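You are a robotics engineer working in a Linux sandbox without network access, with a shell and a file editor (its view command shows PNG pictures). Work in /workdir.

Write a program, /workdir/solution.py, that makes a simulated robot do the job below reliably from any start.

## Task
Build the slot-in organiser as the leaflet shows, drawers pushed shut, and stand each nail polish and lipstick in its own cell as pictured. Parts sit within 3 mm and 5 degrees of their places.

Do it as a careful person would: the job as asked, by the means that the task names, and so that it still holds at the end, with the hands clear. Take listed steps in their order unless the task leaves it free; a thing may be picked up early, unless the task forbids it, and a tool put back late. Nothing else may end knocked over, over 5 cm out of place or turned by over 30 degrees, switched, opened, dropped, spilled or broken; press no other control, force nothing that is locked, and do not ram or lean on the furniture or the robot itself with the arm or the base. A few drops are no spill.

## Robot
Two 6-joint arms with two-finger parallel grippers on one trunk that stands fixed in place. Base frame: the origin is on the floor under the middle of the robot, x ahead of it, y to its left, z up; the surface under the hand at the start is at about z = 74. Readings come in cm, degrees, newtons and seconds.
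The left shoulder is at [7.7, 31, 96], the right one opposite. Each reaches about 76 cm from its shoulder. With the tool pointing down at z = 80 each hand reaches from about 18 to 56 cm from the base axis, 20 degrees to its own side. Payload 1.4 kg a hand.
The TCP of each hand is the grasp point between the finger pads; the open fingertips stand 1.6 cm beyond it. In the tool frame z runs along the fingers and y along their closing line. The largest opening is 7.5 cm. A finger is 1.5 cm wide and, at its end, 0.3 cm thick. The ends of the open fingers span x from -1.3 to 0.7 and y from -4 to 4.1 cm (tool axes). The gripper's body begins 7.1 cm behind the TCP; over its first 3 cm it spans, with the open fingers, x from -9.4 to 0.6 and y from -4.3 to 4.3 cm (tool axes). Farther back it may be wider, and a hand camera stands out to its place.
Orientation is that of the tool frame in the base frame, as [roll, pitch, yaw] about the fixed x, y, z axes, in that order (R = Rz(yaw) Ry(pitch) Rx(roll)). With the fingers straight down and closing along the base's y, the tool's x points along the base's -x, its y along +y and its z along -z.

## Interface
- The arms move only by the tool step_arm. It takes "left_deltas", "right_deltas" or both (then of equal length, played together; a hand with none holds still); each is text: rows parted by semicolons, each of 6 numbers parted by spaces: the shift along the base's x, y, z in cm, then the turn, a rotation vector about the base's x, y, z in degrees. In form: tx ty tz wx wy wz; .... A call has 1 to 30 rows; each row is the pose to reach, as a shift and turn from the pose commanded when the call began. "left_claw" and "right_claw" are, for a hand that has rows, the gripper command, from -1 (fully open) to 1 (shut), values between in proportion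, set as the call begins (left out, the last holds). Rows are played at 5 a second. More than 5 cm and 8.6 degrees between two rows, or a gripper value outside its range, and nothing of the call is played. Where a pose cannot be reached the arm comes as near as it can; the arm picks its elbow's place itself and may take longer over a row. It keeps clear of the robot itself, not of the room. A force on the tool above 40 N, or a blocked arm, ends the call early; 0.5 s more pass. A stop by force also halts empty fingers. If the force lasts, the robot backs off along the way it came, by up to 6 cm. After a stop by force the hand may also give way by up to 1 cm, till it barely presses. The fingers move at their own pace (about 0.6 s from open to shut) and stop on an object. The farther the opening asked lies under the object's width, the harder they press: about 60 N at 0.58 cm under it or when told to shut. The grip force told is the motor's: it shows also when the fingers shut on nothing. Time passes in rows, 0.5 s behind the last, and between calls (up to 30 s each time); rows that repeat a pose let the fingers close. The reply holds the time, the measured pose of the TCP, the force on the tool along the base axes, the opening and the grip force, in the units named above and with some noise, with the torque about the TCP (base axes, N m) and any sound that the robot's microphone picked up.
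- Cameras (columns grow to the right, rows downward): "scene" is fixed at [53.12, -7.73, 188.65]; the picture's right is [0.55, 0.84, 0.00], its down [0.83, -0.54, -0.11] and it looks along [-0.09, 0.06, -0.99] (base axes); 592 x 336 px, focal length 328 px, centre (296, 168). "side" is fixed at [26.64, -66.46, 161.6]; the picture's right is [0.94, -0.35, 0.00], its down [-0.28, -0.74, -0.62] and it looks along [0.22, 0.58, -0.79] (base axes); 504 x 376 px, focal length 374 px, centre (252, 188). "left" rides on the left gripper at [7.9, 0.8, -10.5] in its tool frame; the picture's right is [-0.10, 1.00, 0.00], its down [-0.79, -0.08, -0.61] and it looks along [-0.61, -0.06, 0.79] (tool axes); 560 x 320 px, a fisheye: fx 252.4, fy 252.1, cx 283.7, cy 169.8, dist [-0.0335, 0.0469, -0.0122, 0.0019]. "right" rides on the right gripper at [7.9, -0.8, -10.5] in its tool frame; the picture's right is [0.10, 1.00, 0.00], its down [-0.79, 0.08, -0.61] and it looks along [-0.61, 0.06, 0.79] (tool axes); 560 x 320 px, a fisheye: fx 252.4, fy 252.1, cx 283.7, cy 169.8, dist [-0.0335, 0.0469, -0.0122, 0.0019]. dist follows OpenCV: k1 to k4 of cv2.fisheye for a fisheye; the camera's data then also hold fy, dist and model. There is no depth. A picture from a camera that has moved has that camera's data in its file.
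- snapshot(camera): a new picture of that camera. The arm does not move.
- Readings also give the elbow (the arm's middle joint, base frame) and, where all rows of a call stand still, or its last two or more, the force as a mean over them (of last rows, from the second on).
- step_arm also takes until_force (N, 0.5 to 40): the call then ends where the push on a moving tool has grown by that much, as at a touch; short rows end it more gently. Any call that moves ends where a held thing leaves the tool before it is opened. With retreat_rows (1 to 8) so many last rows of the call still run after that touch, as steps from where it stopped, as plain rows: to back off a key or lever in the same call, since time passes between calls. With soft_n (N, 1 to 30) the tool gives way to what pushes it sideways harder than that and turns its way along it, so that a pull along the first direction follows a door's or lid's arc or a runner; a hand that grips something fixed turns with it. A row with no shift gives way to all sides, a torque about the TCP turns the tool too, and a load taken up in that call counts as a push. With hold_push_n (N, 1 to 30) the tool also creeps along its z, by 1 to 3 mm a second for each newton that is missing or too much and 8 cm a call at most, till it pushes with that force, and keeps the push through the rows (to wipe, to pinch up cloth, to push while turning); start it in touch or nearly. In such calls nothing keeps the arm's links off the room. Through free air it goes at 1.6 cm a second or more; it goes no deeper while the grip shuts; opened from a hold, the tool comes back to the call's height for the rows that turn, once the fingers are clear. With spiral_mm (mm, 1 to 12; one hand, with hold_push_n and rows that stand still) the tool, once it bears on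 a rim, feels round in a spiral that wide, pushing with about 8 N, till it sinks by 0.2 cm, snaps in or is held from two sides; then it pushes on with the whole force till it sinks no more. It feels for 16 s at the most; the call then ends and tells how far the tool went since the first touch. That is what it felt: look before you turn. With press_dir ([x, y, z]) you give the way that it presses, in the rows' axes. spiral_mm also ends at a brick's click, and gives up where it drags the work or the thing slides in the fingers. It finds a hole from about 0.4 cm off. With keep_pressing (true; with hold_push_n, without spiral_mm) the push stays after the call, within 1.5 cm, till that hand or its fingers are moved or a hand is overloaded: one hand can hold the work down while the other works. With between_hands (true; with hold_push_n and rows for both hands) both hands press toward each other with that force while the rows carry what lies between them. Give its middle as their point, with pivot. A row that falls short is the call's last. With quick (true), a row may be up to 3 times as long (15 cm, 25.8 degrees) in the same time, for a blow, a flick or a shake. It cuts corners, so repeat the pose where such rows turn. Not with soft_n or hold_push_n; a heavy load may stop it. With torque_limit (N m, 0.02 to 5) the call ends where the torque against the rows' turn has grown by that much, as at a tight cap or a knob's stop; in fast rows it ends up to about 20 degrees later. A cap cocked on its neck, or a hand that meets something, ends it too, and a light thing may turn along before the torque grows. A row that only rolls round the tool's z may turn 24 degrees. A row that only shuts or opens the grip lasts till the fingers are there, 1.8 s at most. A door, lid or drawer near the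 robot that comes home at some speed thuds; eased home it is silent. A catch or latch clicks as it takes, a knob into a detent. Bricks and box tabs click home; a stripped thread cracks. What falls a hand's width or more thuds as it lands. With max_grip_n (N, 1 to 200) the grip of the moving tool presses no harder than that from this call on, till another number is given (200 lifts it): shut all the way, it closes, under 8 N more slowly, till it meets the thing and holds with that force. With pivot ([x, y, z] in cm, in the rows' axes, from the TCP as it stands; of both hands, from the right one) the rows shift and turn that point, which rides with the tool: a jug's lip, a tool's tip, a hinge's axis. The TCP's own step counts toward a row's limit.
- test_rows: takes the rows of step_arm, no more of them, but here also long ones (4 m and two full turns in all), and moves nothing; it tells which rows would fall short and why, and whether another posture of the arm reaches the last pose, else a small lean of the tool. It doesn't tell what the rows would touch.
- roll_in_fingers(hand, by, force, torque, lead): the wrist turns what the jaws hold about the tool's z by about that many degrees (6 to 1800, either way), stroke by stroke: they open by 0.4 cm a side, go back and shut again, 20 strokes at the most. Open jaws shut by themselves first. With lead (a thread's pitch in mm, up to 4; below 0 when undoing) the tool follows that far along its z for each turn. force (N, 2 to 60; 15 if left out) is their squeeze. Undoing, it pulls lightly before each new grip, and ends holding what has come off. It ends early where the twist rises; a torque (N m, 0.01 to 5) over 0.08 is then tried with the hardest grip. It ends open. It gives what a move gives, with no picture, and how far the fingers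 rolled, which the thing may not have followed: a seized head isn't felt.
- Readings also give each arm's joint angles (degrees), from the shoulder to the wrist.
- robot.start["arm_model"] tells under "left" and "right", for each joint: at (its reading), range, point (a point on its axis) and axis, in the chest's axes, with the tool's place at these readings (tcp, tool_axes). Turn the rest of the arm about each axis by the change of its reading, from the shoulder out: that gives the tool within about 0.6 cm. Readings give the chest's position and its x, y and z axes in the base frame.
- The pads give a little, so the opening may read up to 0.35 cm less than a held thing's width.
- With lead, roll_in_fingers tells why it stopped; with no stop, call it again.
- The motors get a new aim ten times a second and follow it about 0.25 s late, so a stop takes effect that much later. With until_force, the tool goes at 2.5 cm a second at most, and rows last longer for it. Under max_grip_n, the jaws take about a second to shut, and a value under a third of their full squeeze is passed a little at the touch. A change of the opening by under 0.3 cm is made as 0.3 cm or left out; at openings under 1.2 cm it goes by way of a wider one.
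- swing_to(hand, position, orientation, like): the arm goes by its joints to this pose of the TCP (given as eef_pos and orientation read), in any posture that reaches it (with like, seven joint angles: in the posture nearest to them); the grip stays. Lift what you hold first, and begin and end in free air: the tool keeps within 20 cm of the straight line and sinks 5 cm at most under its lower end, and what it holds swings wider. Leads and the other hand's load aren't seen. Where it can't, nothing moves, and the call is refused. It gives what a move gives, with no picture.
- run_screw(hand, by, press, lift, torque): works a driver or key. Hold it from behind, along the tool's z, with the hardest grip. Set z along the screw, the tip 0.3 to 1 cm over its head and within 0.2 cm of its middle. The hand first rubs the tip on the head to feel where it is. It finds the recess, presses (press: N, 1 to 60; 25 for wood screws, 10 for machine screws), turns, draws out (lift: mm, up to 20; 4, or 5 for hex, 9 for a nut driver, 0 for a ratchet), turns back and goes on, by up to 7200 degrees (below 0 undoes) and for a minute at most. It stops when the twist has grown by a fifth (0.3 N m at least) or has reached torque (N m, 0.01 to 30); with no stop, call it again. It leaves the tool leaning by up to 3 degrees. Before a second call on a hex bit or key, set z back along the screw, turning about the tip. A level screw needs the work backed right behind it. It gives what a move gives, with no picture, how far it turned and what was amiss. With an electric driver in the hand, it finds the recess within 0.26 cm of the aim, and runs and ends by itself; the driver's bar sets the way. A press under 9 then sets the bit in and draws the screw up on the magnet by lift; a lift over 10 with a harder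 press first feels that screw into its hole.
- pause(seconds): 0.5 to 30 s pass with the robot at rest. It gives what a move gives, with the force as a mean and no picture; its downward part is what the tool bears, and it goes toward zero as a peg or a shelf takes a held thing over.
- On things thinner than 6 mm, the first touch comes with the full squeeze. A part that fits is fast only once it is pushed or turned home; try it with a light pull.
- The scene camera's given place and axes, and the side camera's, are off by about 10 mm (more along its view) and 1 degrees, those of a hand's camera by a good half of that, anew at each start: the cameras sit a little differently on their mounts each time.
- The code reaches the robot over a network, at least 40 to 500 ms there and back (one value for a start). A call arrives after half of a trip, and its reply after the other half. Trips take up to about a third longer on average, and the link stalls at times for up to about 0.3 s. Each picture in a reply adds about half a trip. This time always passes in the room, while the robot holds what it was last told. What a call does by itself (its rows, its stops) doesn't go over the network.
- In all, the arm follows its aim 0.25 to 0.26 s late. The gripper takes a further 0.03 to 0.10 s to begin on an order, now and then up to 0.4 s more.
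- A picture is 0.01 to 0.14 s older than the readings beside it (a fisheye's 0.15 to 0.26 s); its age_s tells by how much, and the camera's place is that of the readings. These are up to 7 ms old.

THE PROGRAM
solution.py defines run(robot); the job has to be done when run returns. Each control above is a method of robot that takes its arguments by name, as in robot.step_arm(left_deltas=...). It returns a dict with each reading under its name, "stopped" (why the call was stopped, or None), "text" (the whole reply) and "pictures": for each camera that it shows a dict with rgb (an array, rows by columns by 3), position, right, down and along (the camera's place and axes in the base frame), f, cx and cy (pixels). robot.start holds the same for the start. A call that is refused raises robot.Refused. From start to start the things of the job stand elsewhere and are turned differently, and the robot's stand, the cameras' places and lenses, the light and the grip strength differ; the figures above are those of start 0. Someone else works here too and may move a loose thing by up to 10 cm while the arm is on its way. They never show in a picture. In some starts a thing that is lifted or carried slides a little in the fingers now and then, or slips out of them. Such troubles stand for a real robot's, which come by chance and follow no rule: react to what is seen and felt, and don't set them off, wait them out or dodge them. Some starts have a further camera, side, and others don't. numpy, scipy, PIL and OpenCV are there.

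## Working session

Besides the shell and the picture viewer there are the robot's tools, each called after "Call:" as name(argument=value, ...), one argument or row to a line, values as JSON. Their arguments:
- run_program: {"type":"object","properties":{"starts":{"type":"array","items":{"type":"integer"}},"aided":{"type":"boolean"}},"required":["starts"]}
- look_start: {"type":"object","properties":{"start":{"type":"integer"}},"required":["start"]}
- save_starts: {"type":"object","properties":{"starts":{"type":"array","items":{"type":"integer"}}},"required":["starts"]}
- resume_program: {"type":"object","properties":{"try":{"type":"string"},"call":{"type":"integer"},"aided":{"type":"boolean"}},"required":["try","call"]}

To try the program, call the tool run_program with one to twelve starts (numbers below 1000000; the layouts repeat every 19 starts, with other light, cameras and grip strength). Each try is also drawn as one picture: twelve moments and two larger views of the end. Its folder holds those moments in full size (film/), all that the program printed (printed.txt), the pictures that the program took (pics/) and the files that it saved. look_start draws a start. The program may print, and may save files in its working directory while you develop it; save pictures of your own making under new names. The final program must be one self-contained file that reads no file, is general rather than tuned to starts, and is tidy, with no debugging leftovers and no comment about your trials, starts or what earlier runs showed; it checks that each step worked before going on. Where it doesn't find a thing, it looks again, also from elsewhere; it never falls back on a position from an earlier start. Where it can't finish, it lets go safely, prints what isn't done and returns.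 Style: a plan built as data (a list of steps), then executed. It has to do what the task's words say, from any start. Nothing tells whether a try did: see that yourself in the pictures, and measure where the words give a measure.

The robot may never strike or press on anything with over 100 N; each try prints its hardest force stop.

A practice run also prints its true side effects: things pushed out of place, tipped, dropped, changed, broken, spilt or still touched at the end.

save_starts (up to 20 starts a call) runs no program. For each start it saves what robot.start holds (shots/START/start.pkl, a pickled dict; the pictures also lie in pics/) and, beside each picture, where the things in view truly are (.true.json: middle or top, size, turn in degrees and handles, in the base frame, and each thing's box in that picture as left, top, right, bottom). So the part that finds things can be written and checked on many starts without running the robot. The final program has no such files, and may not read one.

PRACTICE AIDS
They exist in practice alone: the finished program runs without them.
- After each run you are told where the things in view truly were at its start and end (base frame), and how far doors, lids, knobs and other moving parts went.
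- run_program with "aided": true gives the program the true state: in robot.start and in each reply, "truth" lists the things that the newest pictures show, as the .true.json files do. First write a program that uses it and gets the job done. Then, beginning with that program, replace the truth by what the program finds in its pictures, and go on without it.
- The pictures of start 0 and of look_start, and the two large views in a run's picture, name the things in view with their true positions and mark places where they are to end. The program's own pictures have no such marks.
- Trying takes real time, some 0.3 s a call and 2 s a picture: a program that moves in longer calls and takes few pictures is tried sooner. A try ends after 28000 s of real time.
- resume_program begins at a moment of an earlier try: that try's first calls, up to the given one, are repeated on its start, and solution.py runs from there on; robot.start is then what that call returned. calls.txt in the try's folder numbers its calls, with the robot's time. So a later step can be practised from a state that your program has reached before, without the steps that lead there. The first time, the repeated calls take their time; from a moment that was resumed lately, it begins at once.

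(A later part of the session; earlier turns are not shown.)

```bash
cd /workdir && wc -l src/* tools/* exp/* && cat src/10_geom.py src/20_cam.py src/30_shapes.py src/35_gripper.py
```

```text
   123 src/10_geom.py
    57 src/20_cam.py
   206 src/30_shapes.py
    57 src/35_gripper.py
   240 src/40_fit.py
   181 src/50_arm.py
   246 src/60_world.py
   187 src/65_find.py
    14 tools/an1.py
    17 tools/an2.py
     8 tools/build.py
    23 tools/core.py
    10 tools/crop.py
    46 tools/devkit.py
    21 tools/devlog.py
    22 tools/dims.py
    54 tools/explib.py
    24 tools/f1.py
    55 tools/f2.py
     6 tools/fing.py
     9 tools/g.py
    22 tools/g2.py
    15 tools/g3.py
    26 tools/k0.py
    15 tools/mont.py
    25 tools/pnp.py
    36 tools/rl.py
    28 tools/stiff.py
    22 tools/t1.py
    17 tools/t2.py
    21 tools/t3.py
    28 tools/t4.py
    12 tools/t5.py
    20 tools/t6.py
    23 tools/tab.py
    26 tools/tf.py
    47 exp/e1.py
    17 exp/e2.py
  2006 total
import collections
import functools
import itertools
import math

import cv2
import numpy as np
from scipy import ndimage
from scipy.spatial import ConvexHull, cKDTree
from scipy.spatial.distance import cdist
from scipy.spatial.transform import Rotation

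# ----------------------------------------------------------------------------------------------
# Poses: 4 x 4 matrices, in centimetres and degrees
# ----------------------------------------------------------------------------------------------

RAD = math.pi / 180
UP = np.array([0.0, 0.0, 1.0])


def unit(v):
    v = np.asarray(v, float)
    return v / (np.linalg.norm(v, axis=-1, keepdims=True) + 1e-12)


def rot(vector):
    """The rotation matrix of a rotation vector in degrees."""
    v = np.asarray(vector, float) * RAD
    angle = math.sqrt(v @ v)
    if angle < 1e-12:
        return np.eye(3)
    x, y, z = v / angle
    k = np.array([[0, -z, y], [z, 0, -x], [-y, x, 0]])
    return np.eye(3) + math.sin(angle) * k + (1 - math.cos(angle)) * k @ k


def rotvec(R):
    return Rotation.from_matrix(R).as_rotvec(degrees=True)


def pose(p=(0, 0, 0), R=None):
    T = np.eye(4)
    T[:3, 3] = p
    if R is not None:
        T[:3, :3] = R
    return T


def shift(x=0.0, y=0.0, z=0.0):
    return pose((x, y, z))


def turn(x=0.0, y=0.0, z=0.0):
    return pose(R=rot((x, y, z)))


def flat(x, y, z, yaw):
    return pose((x, y, z), rot((0, 0, yaw)))


def inv(T):
    return pose(-T[:3, :3].T @ T[:3, 3], T[:3, :3].T)


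def apply(T, points):
    return np.asarray(points, float) @ T[:3, :3].T + T[:3, 3]


def about(point, vector):
    """The turn by a rotation vector about a point."""
    return pose(point, rot(vector)) @ pose(-np.asarray(point, float))


def rotated(covariance, R):
    both = np.kron(np.eye(2), R)
    return both @ covariance @ both.T


def step(six):
    return pose(six[:3], rot(six[3:]))


def offset(A, B):
    """Shift and turn that lead from A to B, in the axes of A."""
    D = inv(A) @ B
    return np.r_[D[:3, 3], rotvec(D[:3, :3])]


def blend(A, B, share):
    R = rot(share * rotvec(B[:3, :3] @ A[:3, :3].T)) @ A[:3, :3]
    return pose(A[:3, 3] + share * (B[:3, 3] - A[:3, 3]), R)


def apart(A, B):
    """Distance and angle between two poses."""
    d = offset(A, B)
    return np.linalg.norm(d[:3]), np.linalg.norm(d[3:])


def yaw_of(T):
    return math.degrees(math.atan2(T[1, 0], T[0, 0]))


def tilt_of(T):
    return math.degrees(math.acos(min(1.0, max(-1.0, T[2, 2]))))


def wrap(angle):
    return (angle + 180.0) % 360.0 - 180.0


def skew(v):
    return np.array([[0, -v[2], v[1]], [v[2], 0, -v[0]], [-v[1], v[0], 0]])


def adjoint(T):
    """Carries a small step (cm, degrees) in the axes of T over to the outer axes."""
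    A = np.zeros((6, 6))
    A[:3, :3] = A[3:, 3:] = T[:3, :3]
    A[:3, 3:] = skew(T[:3, 3]) @ T[:3, :3] * RAD
    return A


# ----------------------------------------------------------------------------------------------
# Pictures
# ----------------------------------------------------------------------------------------------


class Picture:
    """One picture with its lens and the camera's place as the robot gives it."""

    def __init__(self, data):
        axes = np.column_stack([data["right"], data["down"], data["along"]])
        self.T = pose(data["position"], Rotation.from_matrix(axes).as_matrix())
        self.f = np.array([data["f"], data.get("fy", data["f"])], float)
        self.centre = np.array([data["cx"], data["cy"]], float) - 0.5
        self.fisheye = data.get("model") == "fisheye"
        self.dist = np.array(data["dist"], float) if data.get("dist") is not None else None
        self.rgb = np.asarray(data["rgb"])[:, :, :3].astype(np.float32)
        self.size = np.array(self.rgb.shape[1::-1])

    def _bent(self, angle):
        a, k = angle * angle, self.dist
        return angle * (1 + a * (k[0] + a * (k[1] + a * (k[2] + a * k[3]))))

    def project(self, P):
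        """Pixels of points given in the camera's axes."""
        if self.fisheye:
            r = np.hypot(P[..., 0], P[..., 1]) + 1e-9
            scale = self._bent(np.minimum(np.arctan2(r, P[..., 2]), 1.6)) / r
        else:
            scale = 1 / np.maximum(P[..., 2], 1e-3)
        return P[..., :2] * scale[..., None] * self.f + self.centre

    def rays(self, pixels):
        """Unit directions of pixels, in the camera's axes."""
        m = (np.asarray(pixels, float) - self.centre) / self.f
        if not self.fisheye:
            return unit(np.concatenate([m, np.ones(m.shape[:-1] + (1,))], -1))
        r = np.linalg.norm(m, axis=-1, keepdims=True) + 1e-9
        angles = np.linspace(0, 1.6, 400)
        angle = np.interp(r, self._bent(angles), angles)
        return np.concatenate([m / r * np.sin(angle), np.cos(angle)], -1)

    def inside(self, pixels, border=3):
        ok = ((pixels > border) & (pixels < self.size - 1 - border)).all(-1)
        if self.fisheye:
            ok &= np.linalg.norm(pixels - self.centre, axis=-1) < 0.485 * self.size[0] - border
        return ok

    def colours(self, pixels, image=None):
        """The picture's values at pixels of any array shape."""
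        image = self.rgb if image is None else image
        spots = np.asarray(pixels, np.float32).reshape(-1, 2)
        count = len(spots)
        spots = np.pad(spots, ((0, 1024 - count % 1024), (0, 0))).reshape(-1, 1024, 2)
        values = cv2.remap(image, spots, None, cv2.INTER_LINEAR, borderMode=cv2.BORDER_REPLICATE)
        return values.reshape((-1,) + image.shape[2:])[:count].reshape(np.shape(pixels)[:-1] + image.shape[2:])


# ----------------------------------------------------------------------------------------------
# Shapes of the parts. Each part's origin is the middle of its underside; x runs along it.
# ----------------------------------------------------------------------------------------------


# Kinds of edge: against whatever lies behind, between two faces of one part, and round a black cap.
OUTER, CREASE, CAP = range(3)


def box(x0, x1, y0, y1, z0, z1):
    return np.array([[min(x0, x1), min(y0, y1), min(z0, z1)], [max(x0, x1), max(y0, y1), max(z0, z1)]], float)


def slab(length, width, z0, z1, x=0.0, y=0.0):
    return box(x - length / 2, x + length / 2, y - width / 2, y + width / 2, z0, z1)


def corners(b):
    return np.array(list(itertools.product(*b.T)))


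class Solid:
    """Boxes with boxes cut out of them; knows its outer edges as short pieces, and what it hides."""

    def __init__(self, material, boxes, cuts=(), rounded=0.0, plain=(), spacing=0.25):
        self.material = material
        self.skin = np.vstack([corners(b) for b in boxes])
        every = np.array(list(boxes) + list(cuts))
        grid = [np.unique(every[:, :, a].round(4)) for a in range(3)]
        middles = np.stack(np.meshgrid(*[(g[1:] + g[:-1]) / 2 for g in grid], indexing="ij"), -1)
        full = np.zeros(middles.shape[:3], bool)
        for index, b in enumerate(every):
            full[((middles > b[0]) & (middles < b[1])).all(-1)] = index < len(boxes)
        self.boxes = np.array(list(self._merged(grid, full)) + list(plain))
        self.hull = np.array([self.boxes[:, 0].min(0), self.boxes[:, 1].max(0)])
        pieces = np.concatenate(list(self._edges(grid, np.pad(full, 1), spacing)))
        for b in boxes if rounded else ():
            off = np.abs(np.abs(pieces[:, :2] - b[:, :2].mean(0)) - (b[1, :2] - b[0, :2]) / 2)
            level = (pieces[:, 2] > b[0, 2] - 1e-3) & (pieces[:, 2] < b[1, 2] + 1e-3)
            pieces = pieces[~((off < rounded).all(1) & level)]
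        if material == "dark":
            pieces = pieces[(np.abs(pieces[:, :2]) > self.hull[1, :2] - 0.01).any(1)]
        self.pieces = pieces

    @staticmethod
    def _merged(grid, full):
        left = full.copy()
        while left.any():
            low = np.argwhere(left)[0]
            high = low + 1
            for a in range(3):
                while high[a] < full.shape[a]:
                    wider = high + (np.arange(3) == a)
                    if not full[tuple(map(slice, low, wider))].all():
                        break
                    high = wider
            left[tuple(map(slice, low, high))] = False
            yield [[grid[a][low[a]] for a in range(3)], [grid[a][high[a]] for a in range(3)]]

    @staticmethod
    def _edges(grid, full, spacing):
        axes = np.eye(3)
        for a, b, c in ((0, 1, 2), (1, 2, 0), (2, 0, 1)):
            cells = full.transpose(a, b, c)
            for j, k, db, dc in itertools.product(range(len(grid[b])), range(len(grid[c])), (0, 1), (0, 1)):
                round_line = cells[1:-1, j:j + 2, k:k + 2]
                runs, _ = ndimage.label((round_line.sum((1, 2)) == 1) & round_line[:, db, dc])
                for (run,) in ndimage.find_objects(runs):
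                    start, end = grid[a][run.start], grid[a][run.stop]
                    count = max(1, round((end - start - 0.2) / spacing))
                    along = start + 0.1 + (np.arange(count) + 0.5) / count * (end - start - 0.2)
                    points = along[:, None] * axes[a] + grid[b][j] * axes[b] + grid[c][k] * axes[c]
                    rest = np.r_[axes[a], (1 - 2 * db) * axes[b], (1 - 2 * dc) * axes[c]]
                    yield np.c_[points, np.tile(rest, (count, 1))]

    def outline(self, eye):
        """Edge pieces facing the eye: points, directions, outward directions, ways into the brighter face, kinds."""
        p, t, n1, n2 = np.split(self.pieces, 4, axis=1)
        sight = unit(eye - p)
        c1, c2 = (n1 * sight).sum(1), (n2 * sight).sum(1)
        first = np.where((c1 > 0) & (c2 > 0), n1[:, 2] + 0.1 * c1 > n2[:, 2] + 0.1 * c2, c1 > c2)
        inward = -np.where(first[:, None], n2, n1)
        crease = (c1 > 0) & (c2 > 0)
        keep = (np.maximum(c1, c2) > 0) & ~(crease & (np.abs(t[:, 2]) > 0.5) & (np.minimum(c1, c2) < 0.15))
        keep &= ~crease | (self.material != "dark")
        return p[keep], t[keep], (n1 + n2)[keep], inward[keep], np.where(crease, CREASE, OUTER)[keep]

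    def hides(self, eye, points):
        """Which points lie behind the part as seen from the eye (all in the part's axes)."""
        way = points - eye
        way = 1 / np.where(np.abs(way) < 1e-9, 1e-9, way)
        hidden = self._hit(self.hull[None], eye, way)
        if hidden.any():
            hidden[hidden] = self._hit(self.boxes, eye, way[hidden])
        return hidden

    @staticmethod
    def _hit(boxes, eye, reciprocal):
        a = (boxes[None, :, 0] - eye) * reciprocal[:, None]
        b = (boxes[None, :, 1] - eye) * reciprocal[:, None]
        enter, leave = np.minimum(a, b).max(-1), np.maximum(a, b).min(-1)
        return ((enter < leave) & (enter < 1) & (leave > 0)).any(1)


class Round:
    """A stack of upright cylinders, each given as (radius, z from, z to, whether it has the part's colour)."""

    def __init__(self, material, drums):
        self.material, self.drums = material, drums
        self.boxes = np.array([slab(2 * r, 2 * r, z0, z1) for r, z0, z1, _ in drums])
        self.hull = np.array([self.boxes[:, 0].min(0), self.boxes[:, 1].max(0)])
        radius, z0, z1, _ = drums[0]
        self.skin = np.array([(radius * math.cos(a), radius * math.sin(a), z)
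                              for a in np.arange(12) * math.pi / 6 for z in (z0, z1)])

    def outline(self, eye):
        """As for a solid: the two flanks of each cylinder, the rim of its top and the near rim of the foot."""
        pieces, bearing, far = [], math.atan2(eye[1], eye[0]), math.hypot(eye[0], eye[1])
        for radius, z0, z1, coloured in self.drums:
            seen = math.acos(min(1.0, radius / max(far, 1e-6)))
            for angle in (bearing - seen, bearing + seen) if seen else ():
                out = np.array([math.cos(angle), math.sin(angle), 0])
                pieces += [np.r_[radius * out + z * UP, UP, out, -out, not coloured]
                           for z in np.arange(z0 + 0.15, z1 - 0.1, 0.2)]
            for angle in np.arange(0, 2 * math.pi, 0.2 / radius):
                out = np.array([math.cos(angle), math.sin(angle), 0])
                near = abs(wrap((angle - bearing) / RAD)) * RAD < seen
                for z, way in [(z1, out + UP)] + [(z0, out - UP)] * bool(near and not z0):
                    pieces.append(np.r_[radius * out + z * UP, np.cross(UP, out), way, -out, not coloured])
        pieces = np.array(pieces).reshape(-1, 13)
        return (*np.split(pieces[:, :12], 4, axis=1), np.where(pieces[:, 12], CAP, OUTER))

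    def hides(self, eye, points):
        way, hidden = points - eye, np.zeros(len(points), bool)
        a, b = (way[:, :2] ** 2).sum(1) + 1e-12, way[:, :2] @ eye[:2]
        rise = np.where(np.abs(way[:, 2]) < 1e-9, 1e-9, way[:, 2])
        for radius, z0, z1, _ in self.drums:
            root = np.sqrt(np.maximum(b * b - a * (eye[:2] @ eye[:2] - radius**2), 0))
            low, high = (z0 - eye[2]) / rise, (z1 - eye[2]) / rise
            enter = np.maximum((-b - root) / a, np.minimum(low, high))
            leave = np.minimum((-b + root) / a, np.maximum(low, high))
            hidden |= (enter < leave) & (enter < 1) & (leave > 0)
        return hidden


BASE_TOP, GROOVE_FLOOR, GROOVE_X, GROOVE_Y, SIDE_Y, SLOT = 1.6, 0.8, 8.9, 3.7, 0.1, 0.65
DECK_FLOOR, DECK_TOP, CELL_X, NOTCH = 1.0, 3.4, 4.4, 0.46


def grooves(z0, z1):
    return [slab(20.26, SLOT, z0, z1, y=GROOVE_Y)] + [slab(SLOT, 9.86, z0, z1, s * GROOVE_X, SIDE_Y) for s in (-1, 1)]


BASE = Solid("wood", [slab(21.4, 11.6, 0, BASE_TOP)], grooves(GROOVE_FLOOR, BASE_TOP), 0.5,
             plain=[box(-0.2, 0.2, -4.6, 3.2, BASE_TOP, 2.0)])
DECK = Solid("wood", [slab(21.4, 11.6, 0, DECK_FLOOR), slab(18.8, 9.4, DECK_FLOOR, DECK_TOP)],
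             [slab(17.2, 7.8, DECK_FLOOR, DECK_TOP), slab(17.8, NOTCH, DECK_FLOOR, DECK_TOP)]
             + [slab(NOTCH, 8.4, DECK_FLOOR, DECK_TOP, i * CELL_X) for i in (-1, 0, 1)], 0.5)
BACK = Solid("white", [slab(20.2, 0.6, 0, 6)], [slab(SLOT, 0.6, 3, 6, s * GROOVE_X) for s in (-1, 1)])
SIDE = Solid("white", [slab(9.8, 0.6, 0, 6)], [slab(SLOT, 0.6, 0, 3, GROOVE_Y - SIDE_Y)])
LONG = Solid("white", [slab(17.7, 0.4, 0, 3)], [slab(NOTCH, 0.4, 1.5, 3, i * CELL_X) for i in (-1, 0, 1)])
SHORT = Solid("white", [slab(8.3, 0.4, 0, 3)], [slab(NOTCH, 0.4, 0, 1.5)])
DRAWER = Solid("rose", [box(-4.1, 4.1, -3.32, 4.9, 0, 4.4)], [box(-3.8, 3.8, -3.02, 4.6, 0.3, 4.4)], 0.15,
               plain=[box(-0.7, 0.7, -4.9, -3.32, 1.5, 2.9)])
POLISH, LIPSTICK = [(1.5, 0, 3.8, True), (0.74, 4.5, 8.0, False)], [(1.1, 0, 7.4, True)]

# The rack is a tray with a rail for each flat part: the part's shape and its place along and across the tray.
TRAY_FLOOR, RAIL = 0.5, 0.8
RAILS = {"back panel": (BACK, 0, 12.7), "left side": (SIDE, -6.3, 8.3), "right side": (SIDE, 6.3, 8.3),
         "long divider": (LONG, 0, 3.9), "left divider": (SHORT, -6, -0.3), "right divider": (SHORT, 6, -0.3),
         "middle divider": (SHORT, 0, -4.5)}


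def tray(rails=()):
    ribs = [slab(1.2 * shape.hull[1, 0], 0.3, TRAY_FLOOR, TRAY_FLOOR + RAIL, x, y + side * (shape.hull[1, 1] + 0.25))
            for shape, x, y in rails for side in (-1, 1)]
    return Solid("dark", [slab(25.6, 31.2, 0, 0.9)], [slab(24.8, 30.4, TRAY_FLOOR, 0.9)], 1.5, ribs, 0.5)


TRAY, RACK = tray(), tray(RAILS.values())

# The cells as the leaflet shows them from above, knobs at the bottom: the back row and the front row, from the left.
POLISHES = [colour + " polish" for colour in ("teal", "yellow", "blue", "green")]
LIPSTICKS = [colour + " lipstick" for colour in ("red", "pink", "purple", "orange")]
DRAWERS = ["first drawer", "second drawer"]
SHAPES = {"rack": RACK, "tray": TRAY, "deck": DECK, "base": BASE, **{name: DRAWER for name in DRAWERS},
          **{name: rail[0] for name, rail in RAILS.items()},
          **{name: Round(name.split()[0], POLISH) for name in POLISHES},
          **{name: Round(name.split()[0], LIPSTICK) for name in LIPSTICKS}}

# Where each part belongs: the part that carries it, and its pose on that part.
DECK_GROOVE, CELL_Y, CELLS = 0.5, 2.05, (-6.55, -2.2, 2.2, 6.55)
PLACES = {"back panel": ("base", flat(0, GROOVE_Y, GROOVE_FLOOR, 0)),
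          "left side": ("base", flat(-GROOVE_X, SIDE_Y, GROOVE_FLOOR, 90)),
          "right side": ("base", flat(GROOVE_X, SIDE_Y, GROOVE_FLOOR, 90)),
          "deck": ("base", shift(z=GROOVE_FLOOR + 6 - DECK_GROOVE)),
          "first drawer": ("base", shift(-4.39, -1.5, BASE_TOP)),
          "second drawer": ("base", shift(4.39, -1.5, BASE_TOP)),
          "long divider": ("deck", shift(z=DECK_FLOOR)),
          "left divider": ("deck", flat(-CELL_X, 0, DECK_FLOOR, 90)),
          "right divider": ("deck", flat(CELL_X, 0, DECK_FLOOR, 90)),
          "middle divider": ("deck", flat(0, 0, DECK_FLOOR, 90)),
          **{name: ("deck", shift(x, CELL_Y, DECK_FLOOR)) for name, x in zip(POLISHES, CELLS)},
          **{name: ("deck", shift(x, -CELL_Y, DECK_FLOOR)) for name, x in zip(LIPSTICKS, CELLS)}}




class Convex:
    """A convex lump that hides what lies behind it."""

    def __init__(self, points, margin=0.0):
        self.points = np.array(points)
        planes = np.unique(ConvexHull(points).equations.round(5), axis=0)
        self.normals, self.limits = planes[:, :3], margin - planes[:, 3]

    def hides(self, eye, points):
        slope, room = (points - eye) @ self.normals.T, self.limits - self.normals @ eye
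        share = room / np.where(np.abs(slope) < 1e-9, 1e-9, slope)
        enter = np.where(slope < 0, share, -np.inf).max(1)
        leave = np.where(slope >= 0, share, np.inf).min(1)
        return (enter < leave) & (enter < 1) & (leave > 0)


# A finger in the tool's axes, y measured from its inner face: (x from, x to, thickness, z) from the tip back,
# and the line that its outline takes for the hand's own camera.
FINGER = [(-0.7, 0.62, 0.28, 1.55), (-2.95, 0.66, 0.75, -1.23), (-6.3, 0.68, 2.5, -5.3), (-7.8, 0.68, 2.6, -7.1)]
FINGER_OUTLINE = [(-4.71, 0.18, -3.4), (-0.84, 0, 1.34), (0.57, 0, 1.54), (0.63, 0.27, 1.53), (0.66, 0.75, -1.23),
                  (0.68, 2.1, -4.5)]
TIP, OPEN = 1.55, 7.5


class Fingers:
    """The outline of both fingers at one opening."""

    def __init__(self, opening):
        pieces = []
        for side in (-1, 1):
            line = (np.array(FINGER_OUTLINE) + (0, opening / 2, 0)) * (1, side, 1)
            for a, b, way in zip(line, line[1:], (1, 1, 0, -1, -1)):
                shares = np.linspace(0.1, 0.9, int(np.linalg.norm(b - a) / 0.15)) if way else (0.4, 0.6)
                inward = (0, way * side, 0) if way else -UP
                pieces += [np.r_[a + share * (b - a), unit(b - a), inward] for share in shares]
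        self.points, self.runs, self.inward = np.split(np.array(pieces), 3, axis=1)
        self.material = "dark"

    def outline(self, eye):
        return self.points, self.runs, -self.inward, self.inward, np.full(len(self.points), OUTER)


class Gripper:
    """A gripper at one opening, as far as it hides things."""

    def __init__(self, opening, margin=0.12):
        self.lumps = []
        for side in (-1, 1):
            rings = [[(x, side * (opening / 2 + y), z) for x in (x0, x1) for y in (0, thick)]
                     for x0, x1, thick, z in FINGER]
            self.lumps += [Convex(rings[0] + rings[1], margin), Convex(sum(rings[1:], []), margin)]
        self.lumps.append(Convex(corners(box(-9.4, 0.7, -4.6, 4.6, -16, -6.0)), margin))

    def hides(self, eye, points):
        return np.any([lump.hides(eye, points) for lump in self.lumps], 0)
```

```bash
cd /workdir && cat src/40_fit.py src/50_arm.py
```

```text
# ----------------------------------------------------------------------------------------------
# Fitting shapes to the edges in pictures
# ----------------------------------------------------------------------------------------------


# Hue, its leeway and the least saturation of each paint.
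PAINTS = {"red": (359, 7, 0.52), "orange": (21, 7, 0.56), "yellow": (51, 9, 0.5), "green": (106, 18, 0.33),
          "teal": (177, 14, 0.36), "blue": (226, 8, 0.4), "purple": (285, 18, 0.27), "pink": (343, 7, 0.3)}


def ramp(value, low, high):
    return np.clip((value - low) / (high - low), 0, 1)


def likeness(material, rgb):
    """How much each colour looks like the material, from 0 to 1."""
    r, g, b = rgb[..., 0], rgb[..., 1], rgb[..., 2]
    top, low = rgb.max(-1) + 1, rgb.min(-1) + 1
    if material == "wood":
        return ramp((r - b) / top, 0.17, 0.3) * ramp((g - b) / (np.abs(r - b) + 1), 0.25, 0.38) * ramp(r, 40, 70)
    if material == "white":
        return ramp(low / top, 0.66, 0.8) * ramp(top, 65, 105) * ramp(r / (g + 1), 0.93, 0.97)
    if material == "rose":
        return ramp((r - g) / top, 0.06, 0.14) * ramp((g - b) / (np.abs(r - b) + 1), 0.45, 0.3) * ramp(r, 60, 90)
    if material == "table":
        green = ramp((g - r) / top, 0.02, 0.05) * ramp(np.abs(g - b) / top, 0.09, 0.05)
        return green * ramp(low / top, 0.7, 0.8) * ramp(top, 65, 85) * ramp(top, 225, 200)
    if material == "dark":
        return ramp(top, 125, 85) * ramp(top - low, 45, 25)
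    hue, leeway, saturation = PAINTS[material]
    off = np.abs(wrap(np.degrees(np.arctan2(math.sqrt(3) * (g - b), 2 * r - g - b)) - hue))
    return ramp(1 - low / top, saturation - 0.14, saturation) * ramp(off, 1.8 * leeway, leeway) * ramp(top, 25, 45)


# The colour mix that is higher on a part than beside it.
CONTRAST = {"wood": (1, 0.15, -1), "rose": (1, -0.6, 0), "dark": (-0.4, -0.4, -0.4)}


class Node:
    """A pose that a fit may change."""

    def __init__(self, T):
        self.T = np.array(T, float)


class Body:
    """A shape or a picture that rides on a node."""

    def __init__(self, what, node, at=None):
        self.what, self.node, self.at = what, node, np.eye(4) if at is None else at

    @property
    def T(self):
        return self.node.T @ self.at


class Edges:
    """The visible edge pieces of one body in one view, and how well the picture fits beside each."""

    FINE = 0.5

    def __init__(self, view, body, screens):
        self.view, self.body = view, body
        picture, to_camera = view.what, inv(view.T) @ body.T
        p, t, out, inward, kind = body.what.outline(inv(to_camera)[:3, 3])
        P = apply(to_camera, p)
        pixels = picture.project(P)
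        keep = picture.inside(pixels, 5) & (P[:, 2] > 1)
        world = apply(body.T, p + 0.02 * out)
        for screen in screens:
            if keep.any():
                back = inv(screen.T)
                keep[keep] = ~screen.what.hides(apply(back, view.T[:3, 3]), apply(back, world[keep]))
        p, t, inward, kind, P, pixels = (a[keep] for a in (p, t, inward, kind, P, pixels))
        slope = np.stack([(picture.project(P + d) - pixels) / 1e-3 for d in 1e-3 * np.eye(3)], -1)
        run = np.einsum("nij,nj->ni", slope, t @ to_camera[:3, :3].T)
        normal = unit(run[:, ::-1] * (1, -1))
        normal *= np.where(np.einsum("ni,nij,nj->n", normal, slope, inward @ to_camera[:3, :3].T) > 0, -1, 1)[:, None]
        weight = np.minimum(1, np.linalg.norm(run, axis=1) / 16) * self._clear(p, t, pixels, normal)
        keep = np.diff(np.floor(np.cumsum(np.minimum(1, 2 * weight))), prepend=0) > 0
        self.p, self.kind, self.pixels, self.normal = p[keep], kind[keep, None], pixels[keep], normal[keep]
        self.weight = np.maximum(weight[keep], 0.5)
        self.slope = np.einsum("ni,nij->nj", self.normal, slope[keep])

    @staticmethod
    def _clear(p, t, pixels, normal):
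        """Low for pieces that another edge runs close beside."""
        clear = np.ones(len(p))
        if len(p) > 1:
            i, j = cKDTree(pixels).query_pairs(5.0, output_type="ndarray").T
            gap = np.abs(((pixels[j] - pixels[i]) * normal[i]).sum(1))
            other = np.linalg.norm(np.cross(p[j] - p[i], t[i]), axis=1) > 0.15
            beside = other & (np.abs((normal[i] * normal[j]).sum(1)) > 0.9)
            for k in (i, j):
                np.minimum.at(clear, k[beside], 0.15 + 0.85 * ramp(gap[beside], 2.0, 3.5))
        return clear

    def search(self, radius):
        """Scores every place along each piece's normal."""
        picture, material = self.view.what, self.body.what.material
        self.places = np.arange(-radius - 3, radius + 3.01, self.FINE)
        line = self.pixels[:, None] + self.places[:, None] * self.normal[:, None]
        side = 1.3 * self.normal[:, None, ::-1] * (1, -1)
        colours = sum(picture.colours(line + k * side) for k in (-1, 0, 1)) / 3
        change = ndimage.gaussian_filter1d(colours, 0.6 / self.FINE, axis=1, order=1, mode="nearest") / self.FINE
        self.strength = np.linalg.norm(change, axis=-1) / math.sqrt(3)
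        own = likeness(material, colours)
        if (self.kind == CAP).any():
            own = np.where(self.kind == CAP, likeness("dark", colours), own)
        own = np.roll(own, round(2 / self.FINE), axis=1)
        outer = 0.2 - (change @ CONTRAST[material]) / (self.strength + 1) if material in CONTRAST else 1
        falls = np.where(self.kind == CREASE, -change.mean(-1) / (self.strength + 1), outer)
        gate = (0.1 + 0.9 * own) * (0.05 + 0.95 * ramp(falls, 0.0, 0.3)) * picture.inside(line)
        crest = self.strength / (ndimage.maximum_filter1d(self.strength, round(3 / self.FINE) + 1, axis=1) + 1e-6)
        self.score = gate * crest**4 * self.strength**2 / (self.strength**2 + 20)

    def nearest(self, width):
        """For each piece the best edge near it: its distance in pixels and its score."""
        s = self.strength
        peak = (s[:, 1:-1] >= s[:, :-2]) & (s[:, 1:-1] > s[:, 2:])
        nearness = 1 / (1 + (self.places[1:-1] / width) ** 2)
        k = np.argmax(peak * self.score[:, 1:-1] * nearness, axis=1) + 1
        rows = np.arange(len(k))
        a, b, c = s[rows, k - 1], s[rows, k], s[rows, k + 1]
        between = np.clip(0.5 * (a - c) / np.minimum(a - 2 * b + c, -1e-6), -1, 1)
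        return self.places[k] + between * self.FINE, self.score[rows, k] * peak[rows, k - 1]

    def jacobian(self, slots):
        """How far each piece moves along its normal for steps of the free nodes."""
        J = np.zeros((len(self.p), 6 * len(slots)))
        world, pull = apply(self.body.T, self.p), self.slope @ self.view.T[:3, :3].T
        for node, sign in ((self.body.node, 1), (self.view.node, -1)):
            if node in slots:
                local, along = apply(inv(node.T), world), pull @ node.T[:3, :3]
                J[:, slots[node]] += sign * np.c_[along, np.cross(local, along) * RAD]
        return J


class Fit:
    """Finds the poses of free nodes from the edges of bodies in views and from ties between nodes."""

    def __init__(self):
        self.slots, self.ties, self.sights, self.edges = {}, [], [], []
        self.random = np.random.default_rng(0)

    def tie(self, node, to, at, spread, pivot=None):
        """Frees a node: it lies near `at` on the node `to` (None for the room). The spread is six deviations or
        a covariance, in the node's axes moved by `pivot`."""
        self.slots.setdefault(node, slice(6 * len(self.slots), 6 * len(self.slots) + 6))
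        root = np.diag(spread) if np.ndim(spread) == 1 else np.linalg.cholesky(spread)
        self.ties.append((node, to, at, np.linalg.inv(root), np.eye(4) if pivot is None else pivot))

    def see(self, view, bodies, screens=()):
        hiding = [b for b in list(bodies) + list(screens) if hasattr(b.what, "hides")]
        self.sights += [(view, body, hiding) for body in bodies]

    def _prior(self):
        A, r = np.zeros((6 * len(self.ties), 6 * len(self.slots))), np.zeros(6 * len(self.ties))
        for index, (node, to, at, stiffness, pivot) in enumerate(self.ties):
            rows, home = slice(6 * index, 6 * index + 6), (at if to is None else to.T @ at) @ pivot
            r[rows] = -stiffness @ offset(home, node.T @ pivot)
            A[rows, self.slots[node]] = stiffness @ adjoint(inv(pivot))
            if to in self.slots:
                A[rows, self.slots[to]] -= stiffness @ adjoint(inv(home) @ to.T)
        return A.T @ A, A.T @ r

    def _move(self, x):
        for node, slot in self.slots.items():
            node.T = node.T @ step(x[slot])

    def _look(self, radius):
        self.edges = [e for e in (Edges(*sight) for sight in self.sights) if len(e.p)]
        for e in self.edges:
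            e.search(radius)
        return bool(self.edges)

    def sweep(self, radius=24, tries=1200):
        """Tries many poses within the ties and moves to the one that lays most pieces on edges."""
        if not self._look(radius):
            return self
        H, g = self._prior()
        J = np.vstack([e.jacobian(self.slots) for e in self.edges])
        score = np.vstack([e.score * e.weight[:, None] for e in self.edges])
        some = np.linspace(0, len(J) - 1, min(len(J), 220)).astype(int)
        J, score = J[some], score[some] * 100 / len(some)
        root, home = np.linalg.cholesky(np.linalg.inv(H)), np.linalg.solve(H, g)
        reach, axes = np.linalg.svd(J @ root, full_matrices=False)[1:]
        root = root @ axes[reach > 0.3 * math.sqrt(len(J))].T
        if not root.shape[1]:
            return self
        moves, rest = J @ root / Edges.FINE, J @ home / Edges.FINE + (score.shape[1] - 1) / 2
        rows = np.arange(len(J))
        crowd = self.random.normal(size=(2 * tries, root.shape[1]))
        crowd[0] = np.linalg.lstsq(J @ root, -J @ home, rcond=None)[0]
        shape = np.linalg.cholesky(np.linalg.inv(moves.T @ moves * Edges.FINE**2 / len(J) + np.eye(root.shape[1]) * 4))
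        for blur in (4.0, 3.0, 2.2, 1.6, 1.2, 0.9, 0.7):
            bell = np.exp(-0.5 * (np.arange(-24, 25) * Edges.FINE / blur) ** 2)
            wide = ndimage.grey_dilation(np.log(score + 1e-3), structure=np.log(bell + 1e-9)[None], mode="nearest")
            wide = np.exp(wide)
            wide[:, [0, -1]] = 0
            at = np.clip(np.rint(crowd @ moves.T + rest).astype(int), 0, wide.shape[1] - 1)
            merit = wide[rows, at].sum(1) - 0.4 * (crowd**2).sum(1)
            best = crowd[np.argsort(-merit)[:tries // 30]]
            jitter = self.random.normal(size=(tries, root.shape[1])) @ shape.T
            crowd = np.vstack([best, np.repeat(best, 30, 0) + jitter * blur * self.random.uniform(0.1, 0.7, (tries, 1))])
        self._move(home + root @ best[0])
        return self

    def refine(self, widths=(2.0, 1.2, 0.8, 0.6)):
        """Draws the pieces onto the edges next to them."""
        for width in widths:
            H, g = self._prior()
            self.covariance = np.linalg.inv(H)
            if not self._look(max(3, round(2.5 * width))):
                break
            J = np.vstack([e.jacobian(self.slots) for e in self.edges])
            d, score = np.hstack([e.nearest(width) for e in self.edges])
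            weight, x = score * np.concatenate([e.weight for e in self.edges]), np.zeros(len(g))
            for _ in range(6):
                w = weight / (1 + ((d - J @ x) / width) ** 2) ** 2
                self.covariance = np.linalg.inv(H + J.T @ (J * w[:, None]))
                x = self.covariance @ (g + J.T @ (w * d))
            self._move(x)
        return self

    def support(self, body=None, view=None):
        """The share of a body's visible pieces that lie on an edge, and their number."""
        hits = count = 0.0
        for e in self.edges:
            if body in (None, e.body) and view in (None, e.view):
                d, score = e.nearest(0.8)
                hits += (e.weight * ramp(score, 0.1, 0.4) * ramp(np.abs(d), 1.4, 0.7)).sum()
                count += e.weight.sum()
        return hits / max(count, 1e-6), count

    def doubt(self, node):
        """The covariance that is left in a node's pose, in its own axes."""
        return self.covariance[self.slots[node], self.slots[node]]




# ----------------------------------------------------------------------------------------------
# The arms
# ----------------------------------------------------------------------------------------------

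DOWN = turn(y=180)
LIMITS = np.array([[-148, 173], [-88, 118], [22, 175], [-88, 88], [2, 178], [-118, 118]], float)
UPPER_ARM, FOREARM, ELBOW_SET = 26.4, math.hypot(24.5, 6), math.degrees(math.atan2(6, 24.5))
WRIST = np.array([-4.4, 0, -16.63])
STIFFNESS = np.array([80, 80, 80, 10, 10, 10]) * RAD  # N m for a degree that a joint trails its command
FRICTION = np.array([0.12, 0.33, 0.12, 0.18, 0.2, 0.22])  # degrees that a joint trails as it moves
REST = np.array([-12.0, -12.0, 108.0, 70.0, 90.0, 0.0])


@functools.lru_cache
def hand_balls(opening):
    """Balls (x, y, z, radius) that fill the fingers, the gripper and its camera, in the tool's axes."""
    x0, x1, thick, z = np.array(FINGER)[::-1].T
    balls = []
    for at in (1.4, 0.9, 0.4, -0.3, -1.1, -2.1, -3.3, -4.7, -6.2):
        radius, low, high = np.interp(at, z, thick) / 2, np.interp(at, z, x0), np.interp(at, z, x1)
        across = np.linspace(low + radius, high - radius, max(3, round((high - low) / (2.2 * radius + 0.3))))
        balls += [(x, side * (opening / 2 + radius), at, radius) for x in across for side in (-1, 1)]
    balls += [(x, y, -8.6, 1.7) for x in (-7.9, -5.6, -3.2, -0.9) for y in (-3.2, -1.1, 1.1, 3.2)]
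    balls += [(-4.4, y, -12, 3.6) for y in (-1.5, 1.5)] + [(2, 0, -12.5, 2.4), (5, 0, -13, 2.4), (8.5, 0, -11.5, 2.9)]
    return np.array(balls)


class Arm:
    """One arm: its kinematics, its readings, and how far the hand truly lies from them."""

    def __init__(self, name, start):
        self.name, self.side = name, 1 if name == "right" else -1
        self.foot = np.array([6.0, -30.0 * self.side, 96.0])
        self.take(start)
        self.aim, self.sent = self.read.copy(), self.read.copy()
        self.joints, self.drag = self.solve(self.read)[0], np.zeros(6)
        self.push, self.spot, self.trim = np.zeros(3), np.zeros(3), np.zeros(3)
        self.lens = Picture(start["pictures"][name])
        self.given_mount = inv(self.read) @ self.lens.T
        self.mount = self.given_mount.copy()
        self.error = np.zeros(6)
        self.doubt = np.diag([0.5, 0.5, 0.5, 2.2, 2.2, 2.2]) ** 2
        self.seen_at = self.read.copy()
        self.holds = None

    def take(self, reply):
        """Takes over the readings of a reply."""
        angles = reply[self.name + "_orientation"]
        self.read = pose(reply[self.name + "_eef_pos"], Rotation.from_euler("xyz", angles, degrees=True).as_matrix())
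        self.opening = reply[self.name + "_grip_width"]
        self.squeeze = reply[self.name + "_gripper_force"]
        self.force = np.array(reply[self.name + "_wrist_force"], float)

    def solve(self, T):
        """Joint angles for one pose or many, and the slack to the limits of reach (about cm; below 0 if beyond)."""
        R = T[..., :3, :3]
        W = T[..., :3, 3] + R @ WRIST - self.foot
        phi = np.arctan2(W[..., 1], W[..., 0])
        c, s = np.cos(phi), np.sin(phi)
        out, across = c[..., None] * R[..., 0, :] + s[..., None] * R[..., 1, :], c[..., None] * R[..., 1, :]
        across = across - s[..., None] * R[..., 0, :]
        pitch = np.arctan2(-out[..., 2], -R[..., 2, 2])
        swing, roll = np.arcsin(np.clip(across[..., 2], -1, 1)), np.arctan2(-across[..., 0], across[..., 1])
        r, z = np.hypot(W[..., 0], W[..., 1]) - 2 + 7.4 * np.sin(pitch), W[..., 2] + 7.4 * np.cos(pitch)
        a, b, far = UPPER_ARM, FOREARM, np.hypot(r, z)
        shoulder = np.arctan2(r, z) - np.arccos(np.clip((a * a + far * far - b * b) / (2 * a * far), -1, 1))
        elbow = np.arccos(np.clip((far * far - a * a - b * b) / (2 * a * b), -1, 1)) + ELBOW_SET * RAD
        q = np.stack([self.side * phi, shoulder, elbow, pitch - shoulder - elbow + math.pi,
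                      math.pi / 2 - self.side * swing, -self.side * roll], -1) / RAD
        room = np.minimum(q - LIMITS[:, 0] + (0, 0, 90, 0, 0, 0), LIMITS[:, 1] - q).min(-1)
        return q, np.minimum(a + b - far, room / 5)

    def slack(self, T):
        return self.solve(np.asarray(T))[1]

    def links(self, q):
        """The tool's pose for joint angles, and the places of shoulder, elbow, forearm's end and wrist."""
        plane, pitch = rot((0, 0, self.side * q[0])), q[1] + q[2] + q[3] - 180
        parts = [(0, (2, 0, 0)), (q[1], (0, 0, UPPER_ARM)), (q[1] + q[2] - 90, (24.5, 0, 6)), (pitch, (0, 0, -7.4))]
        points = self.foot + np.cumsum([plane @ rot((0, angle, 0)) @ part for angle, part in parts], 0)
        R = plane @ rot((0, pitch, 0)) @ rot((self.side * (90 - q[4]), 0, 0)) @ rot((0, 0, -self.side * q[5]))
        R = R @ DOWN[:3, :3]
        return pose(points[3] - R @ WRIST, R), points

    def jacobian(self, q):
        """The shift (cm) and turn (degrees) of the tool for a degree of each joint, in the room's axes."""
        T, points = self.links(q)
        plane = rot((0, 0, self.side * q[0]))
        swing = plane @ rot((0, q[1] + q[2] + q[3] - 180, 0))[:, 0]
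        axes = np.array([self.side * UP, *[plane[:, 1]] * 3, -self.side * swing, self.side * T[:3, 2]])
        levers = T[:3, 3] - np.array([self.foot, *points, points[3]])
        return np.vstack([np.cross(axes, levers).T * RAD, axes.T])

    def command(self, read, push, spot):
        """The pose to ask for so that the soft joints get to a reading against their friction, bear what the hand
        holds and push with a force (room axes) at a spot (tool axes)."""
        q = np.clip(self.solve(read)[0], *LIMITS.T)
        self.drag, self.joints = np.clip(self.drag + (q - self.joints) / 0.15, -1, 1), q
        forces = [(push, spot)]
        if self.holds:
            forces.append((self.holds.weight * UP, apply(self.holds.at, self.holds.middle)))
        J = self.jacobian(q)
        torque = sum(force @ J[:3] / RAD + np.cross(read[:3, :3] @ at, force) @ J[3:] for force, at in forces) / 100
        trimmed = self.solve(pose(self.trim) @ read)[0]
        return self.links(np.clip(trimmed + FRICTION * self.drag + torque / STIFFNESS, *LIMITS.T))[0]

    def balls(self, T, opening):
        """Balls round the hand and the links of the arm, in the room."""
        hand, (shoulder, elbow, end, wrist) = hand_balls(round(opening, 1)), self.links(self.solve(T)[0])[1]
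        links = np.vstack([np.linspace(shoulder, elbow, 5), np.linspace(elbow, end, 6)[1:], [wrist]])
        return np.vstack([np.c_[apply(T, hand[:, :3]), hand[:, 3]], np.c_[links, np.full(len(links), 4.6)]])

    def plane(self, T):
        """The turn of the plane that the arm works in at a pose."""
        W = apply(T, WRIST) - self.foot
        return rot((0, 0, math.atan2(W[1], W[0]) / RAD))

    def true(self, read):
        """The true pose for a reading."""
        plane = self.plane(read)
        return pose(read[:3, 3] + plane @ self.error[:3], rot(plane @ self.error[3:]) @ read[:3, :3])

    def reading(self, true):
        """The readings at which the hand has one true pose or many."""
        read = np.array(true)
        for _ in range(2):
            W = read[..., :3, 3] + read[..., :3, :3] @ WRIST - self.foot
            phi = np.arctan2(W[..., 1], W[..., 0])
            c, s, zero = np.cos(phi), np.sin(phi), 0 * phi
            plane = np.stack([c, -s, zero, s, c, zero, zero, zero, zero + 1], -1).reshape(np.shape(phi) + (3, 3))
            read[..., :3, 3] = true[..., :3, 3] - plane @ self.error[:3]
            read[..., :3, :3] = plane @ rot(-self.error[3:]) @ np.swapaxes(plane, -1, -2) @ true[..., :3, :3]
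        return read

    @property
    def T(self):
        return self.true(self.read)

    def spread(self):
        """The covariance of the true pose, in the tool's axes; it grows with the way since the last look."""
        far, angle = apart(self.seen_at, self.read)
        shifted, turned = min(0.5, 0.06 + 0.015 * far + 0.005 * angle), min(1.6, 0.2 + 0.025 * far + 0.012 * angle)
        grown = self.doubt + np.diag([shifted] * 3 + [turned] * 3) ** 2
        return rotated(grown, self.read[:3, :3].T @ self.plane(self.read))

    def learn(self, true, covariance):
        """Takes over a true pose that was seen."""
        back = self.plane(self.read).T
        self.error = np.r_[back @ (true[:3, 3] - self.read[:3, 3]), back @ rotvec(true[:3, :3] @ self.read[:3, :3].T)]
        self.doubt, self.seen_at = rotated(covariance, back @ self.read[:3, :3]), self.read.copy()

    def outward(self, T, lean):
        """A pose leant about its TCP so that the fingers point away from the arm's foot."""
        way = unit((T[:3, 3] - self.foot) * (1, 1, 0))
        return about(T[:3, 3], lean * np.cross(way, UP)) @ T

    def within_reach(self, T):
        """A true pose, leant outward as little as it takes to reach it."""
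        leant = np.array([self.outward(T, lean) for lean in range(0, 42, 2)])
        return leant[np.argmax(np.minimum(self.slack(self.reading(leant)), 1.2))]


def paced(start, poses, pace, turning):
    """One pose for each row along a list of poses: at most `pace` cm and `turning` degrees from row to row."""
    poses = [start] + list(poses)
    costs = [max(far / pace, angle / turning, 1e-6) for far, angle in map(apart, poses, poses[1:])]
    marks = np.r_[0, np.cumsum(costs)]
    count = max(1, math.ceil(marks[-1] - 1e-3))
    if count > 3:
        speeds = np.r_[0.3, 0.7, np.ones(count - 2), 0.7, 0.3]
    else:
        speeds = np.ones(count)
    rows = []
    for mark in np.cumsum(speeds) / speeds.sum() * marks[-1]:
        k = min(np.searchsorted(marks, mark), len(costs))
        rows.append(blend(poses[k - 1], poses[k], min(1.0, (mark - marks[k - 1]) / costs[k - 1])))
    return rows
```

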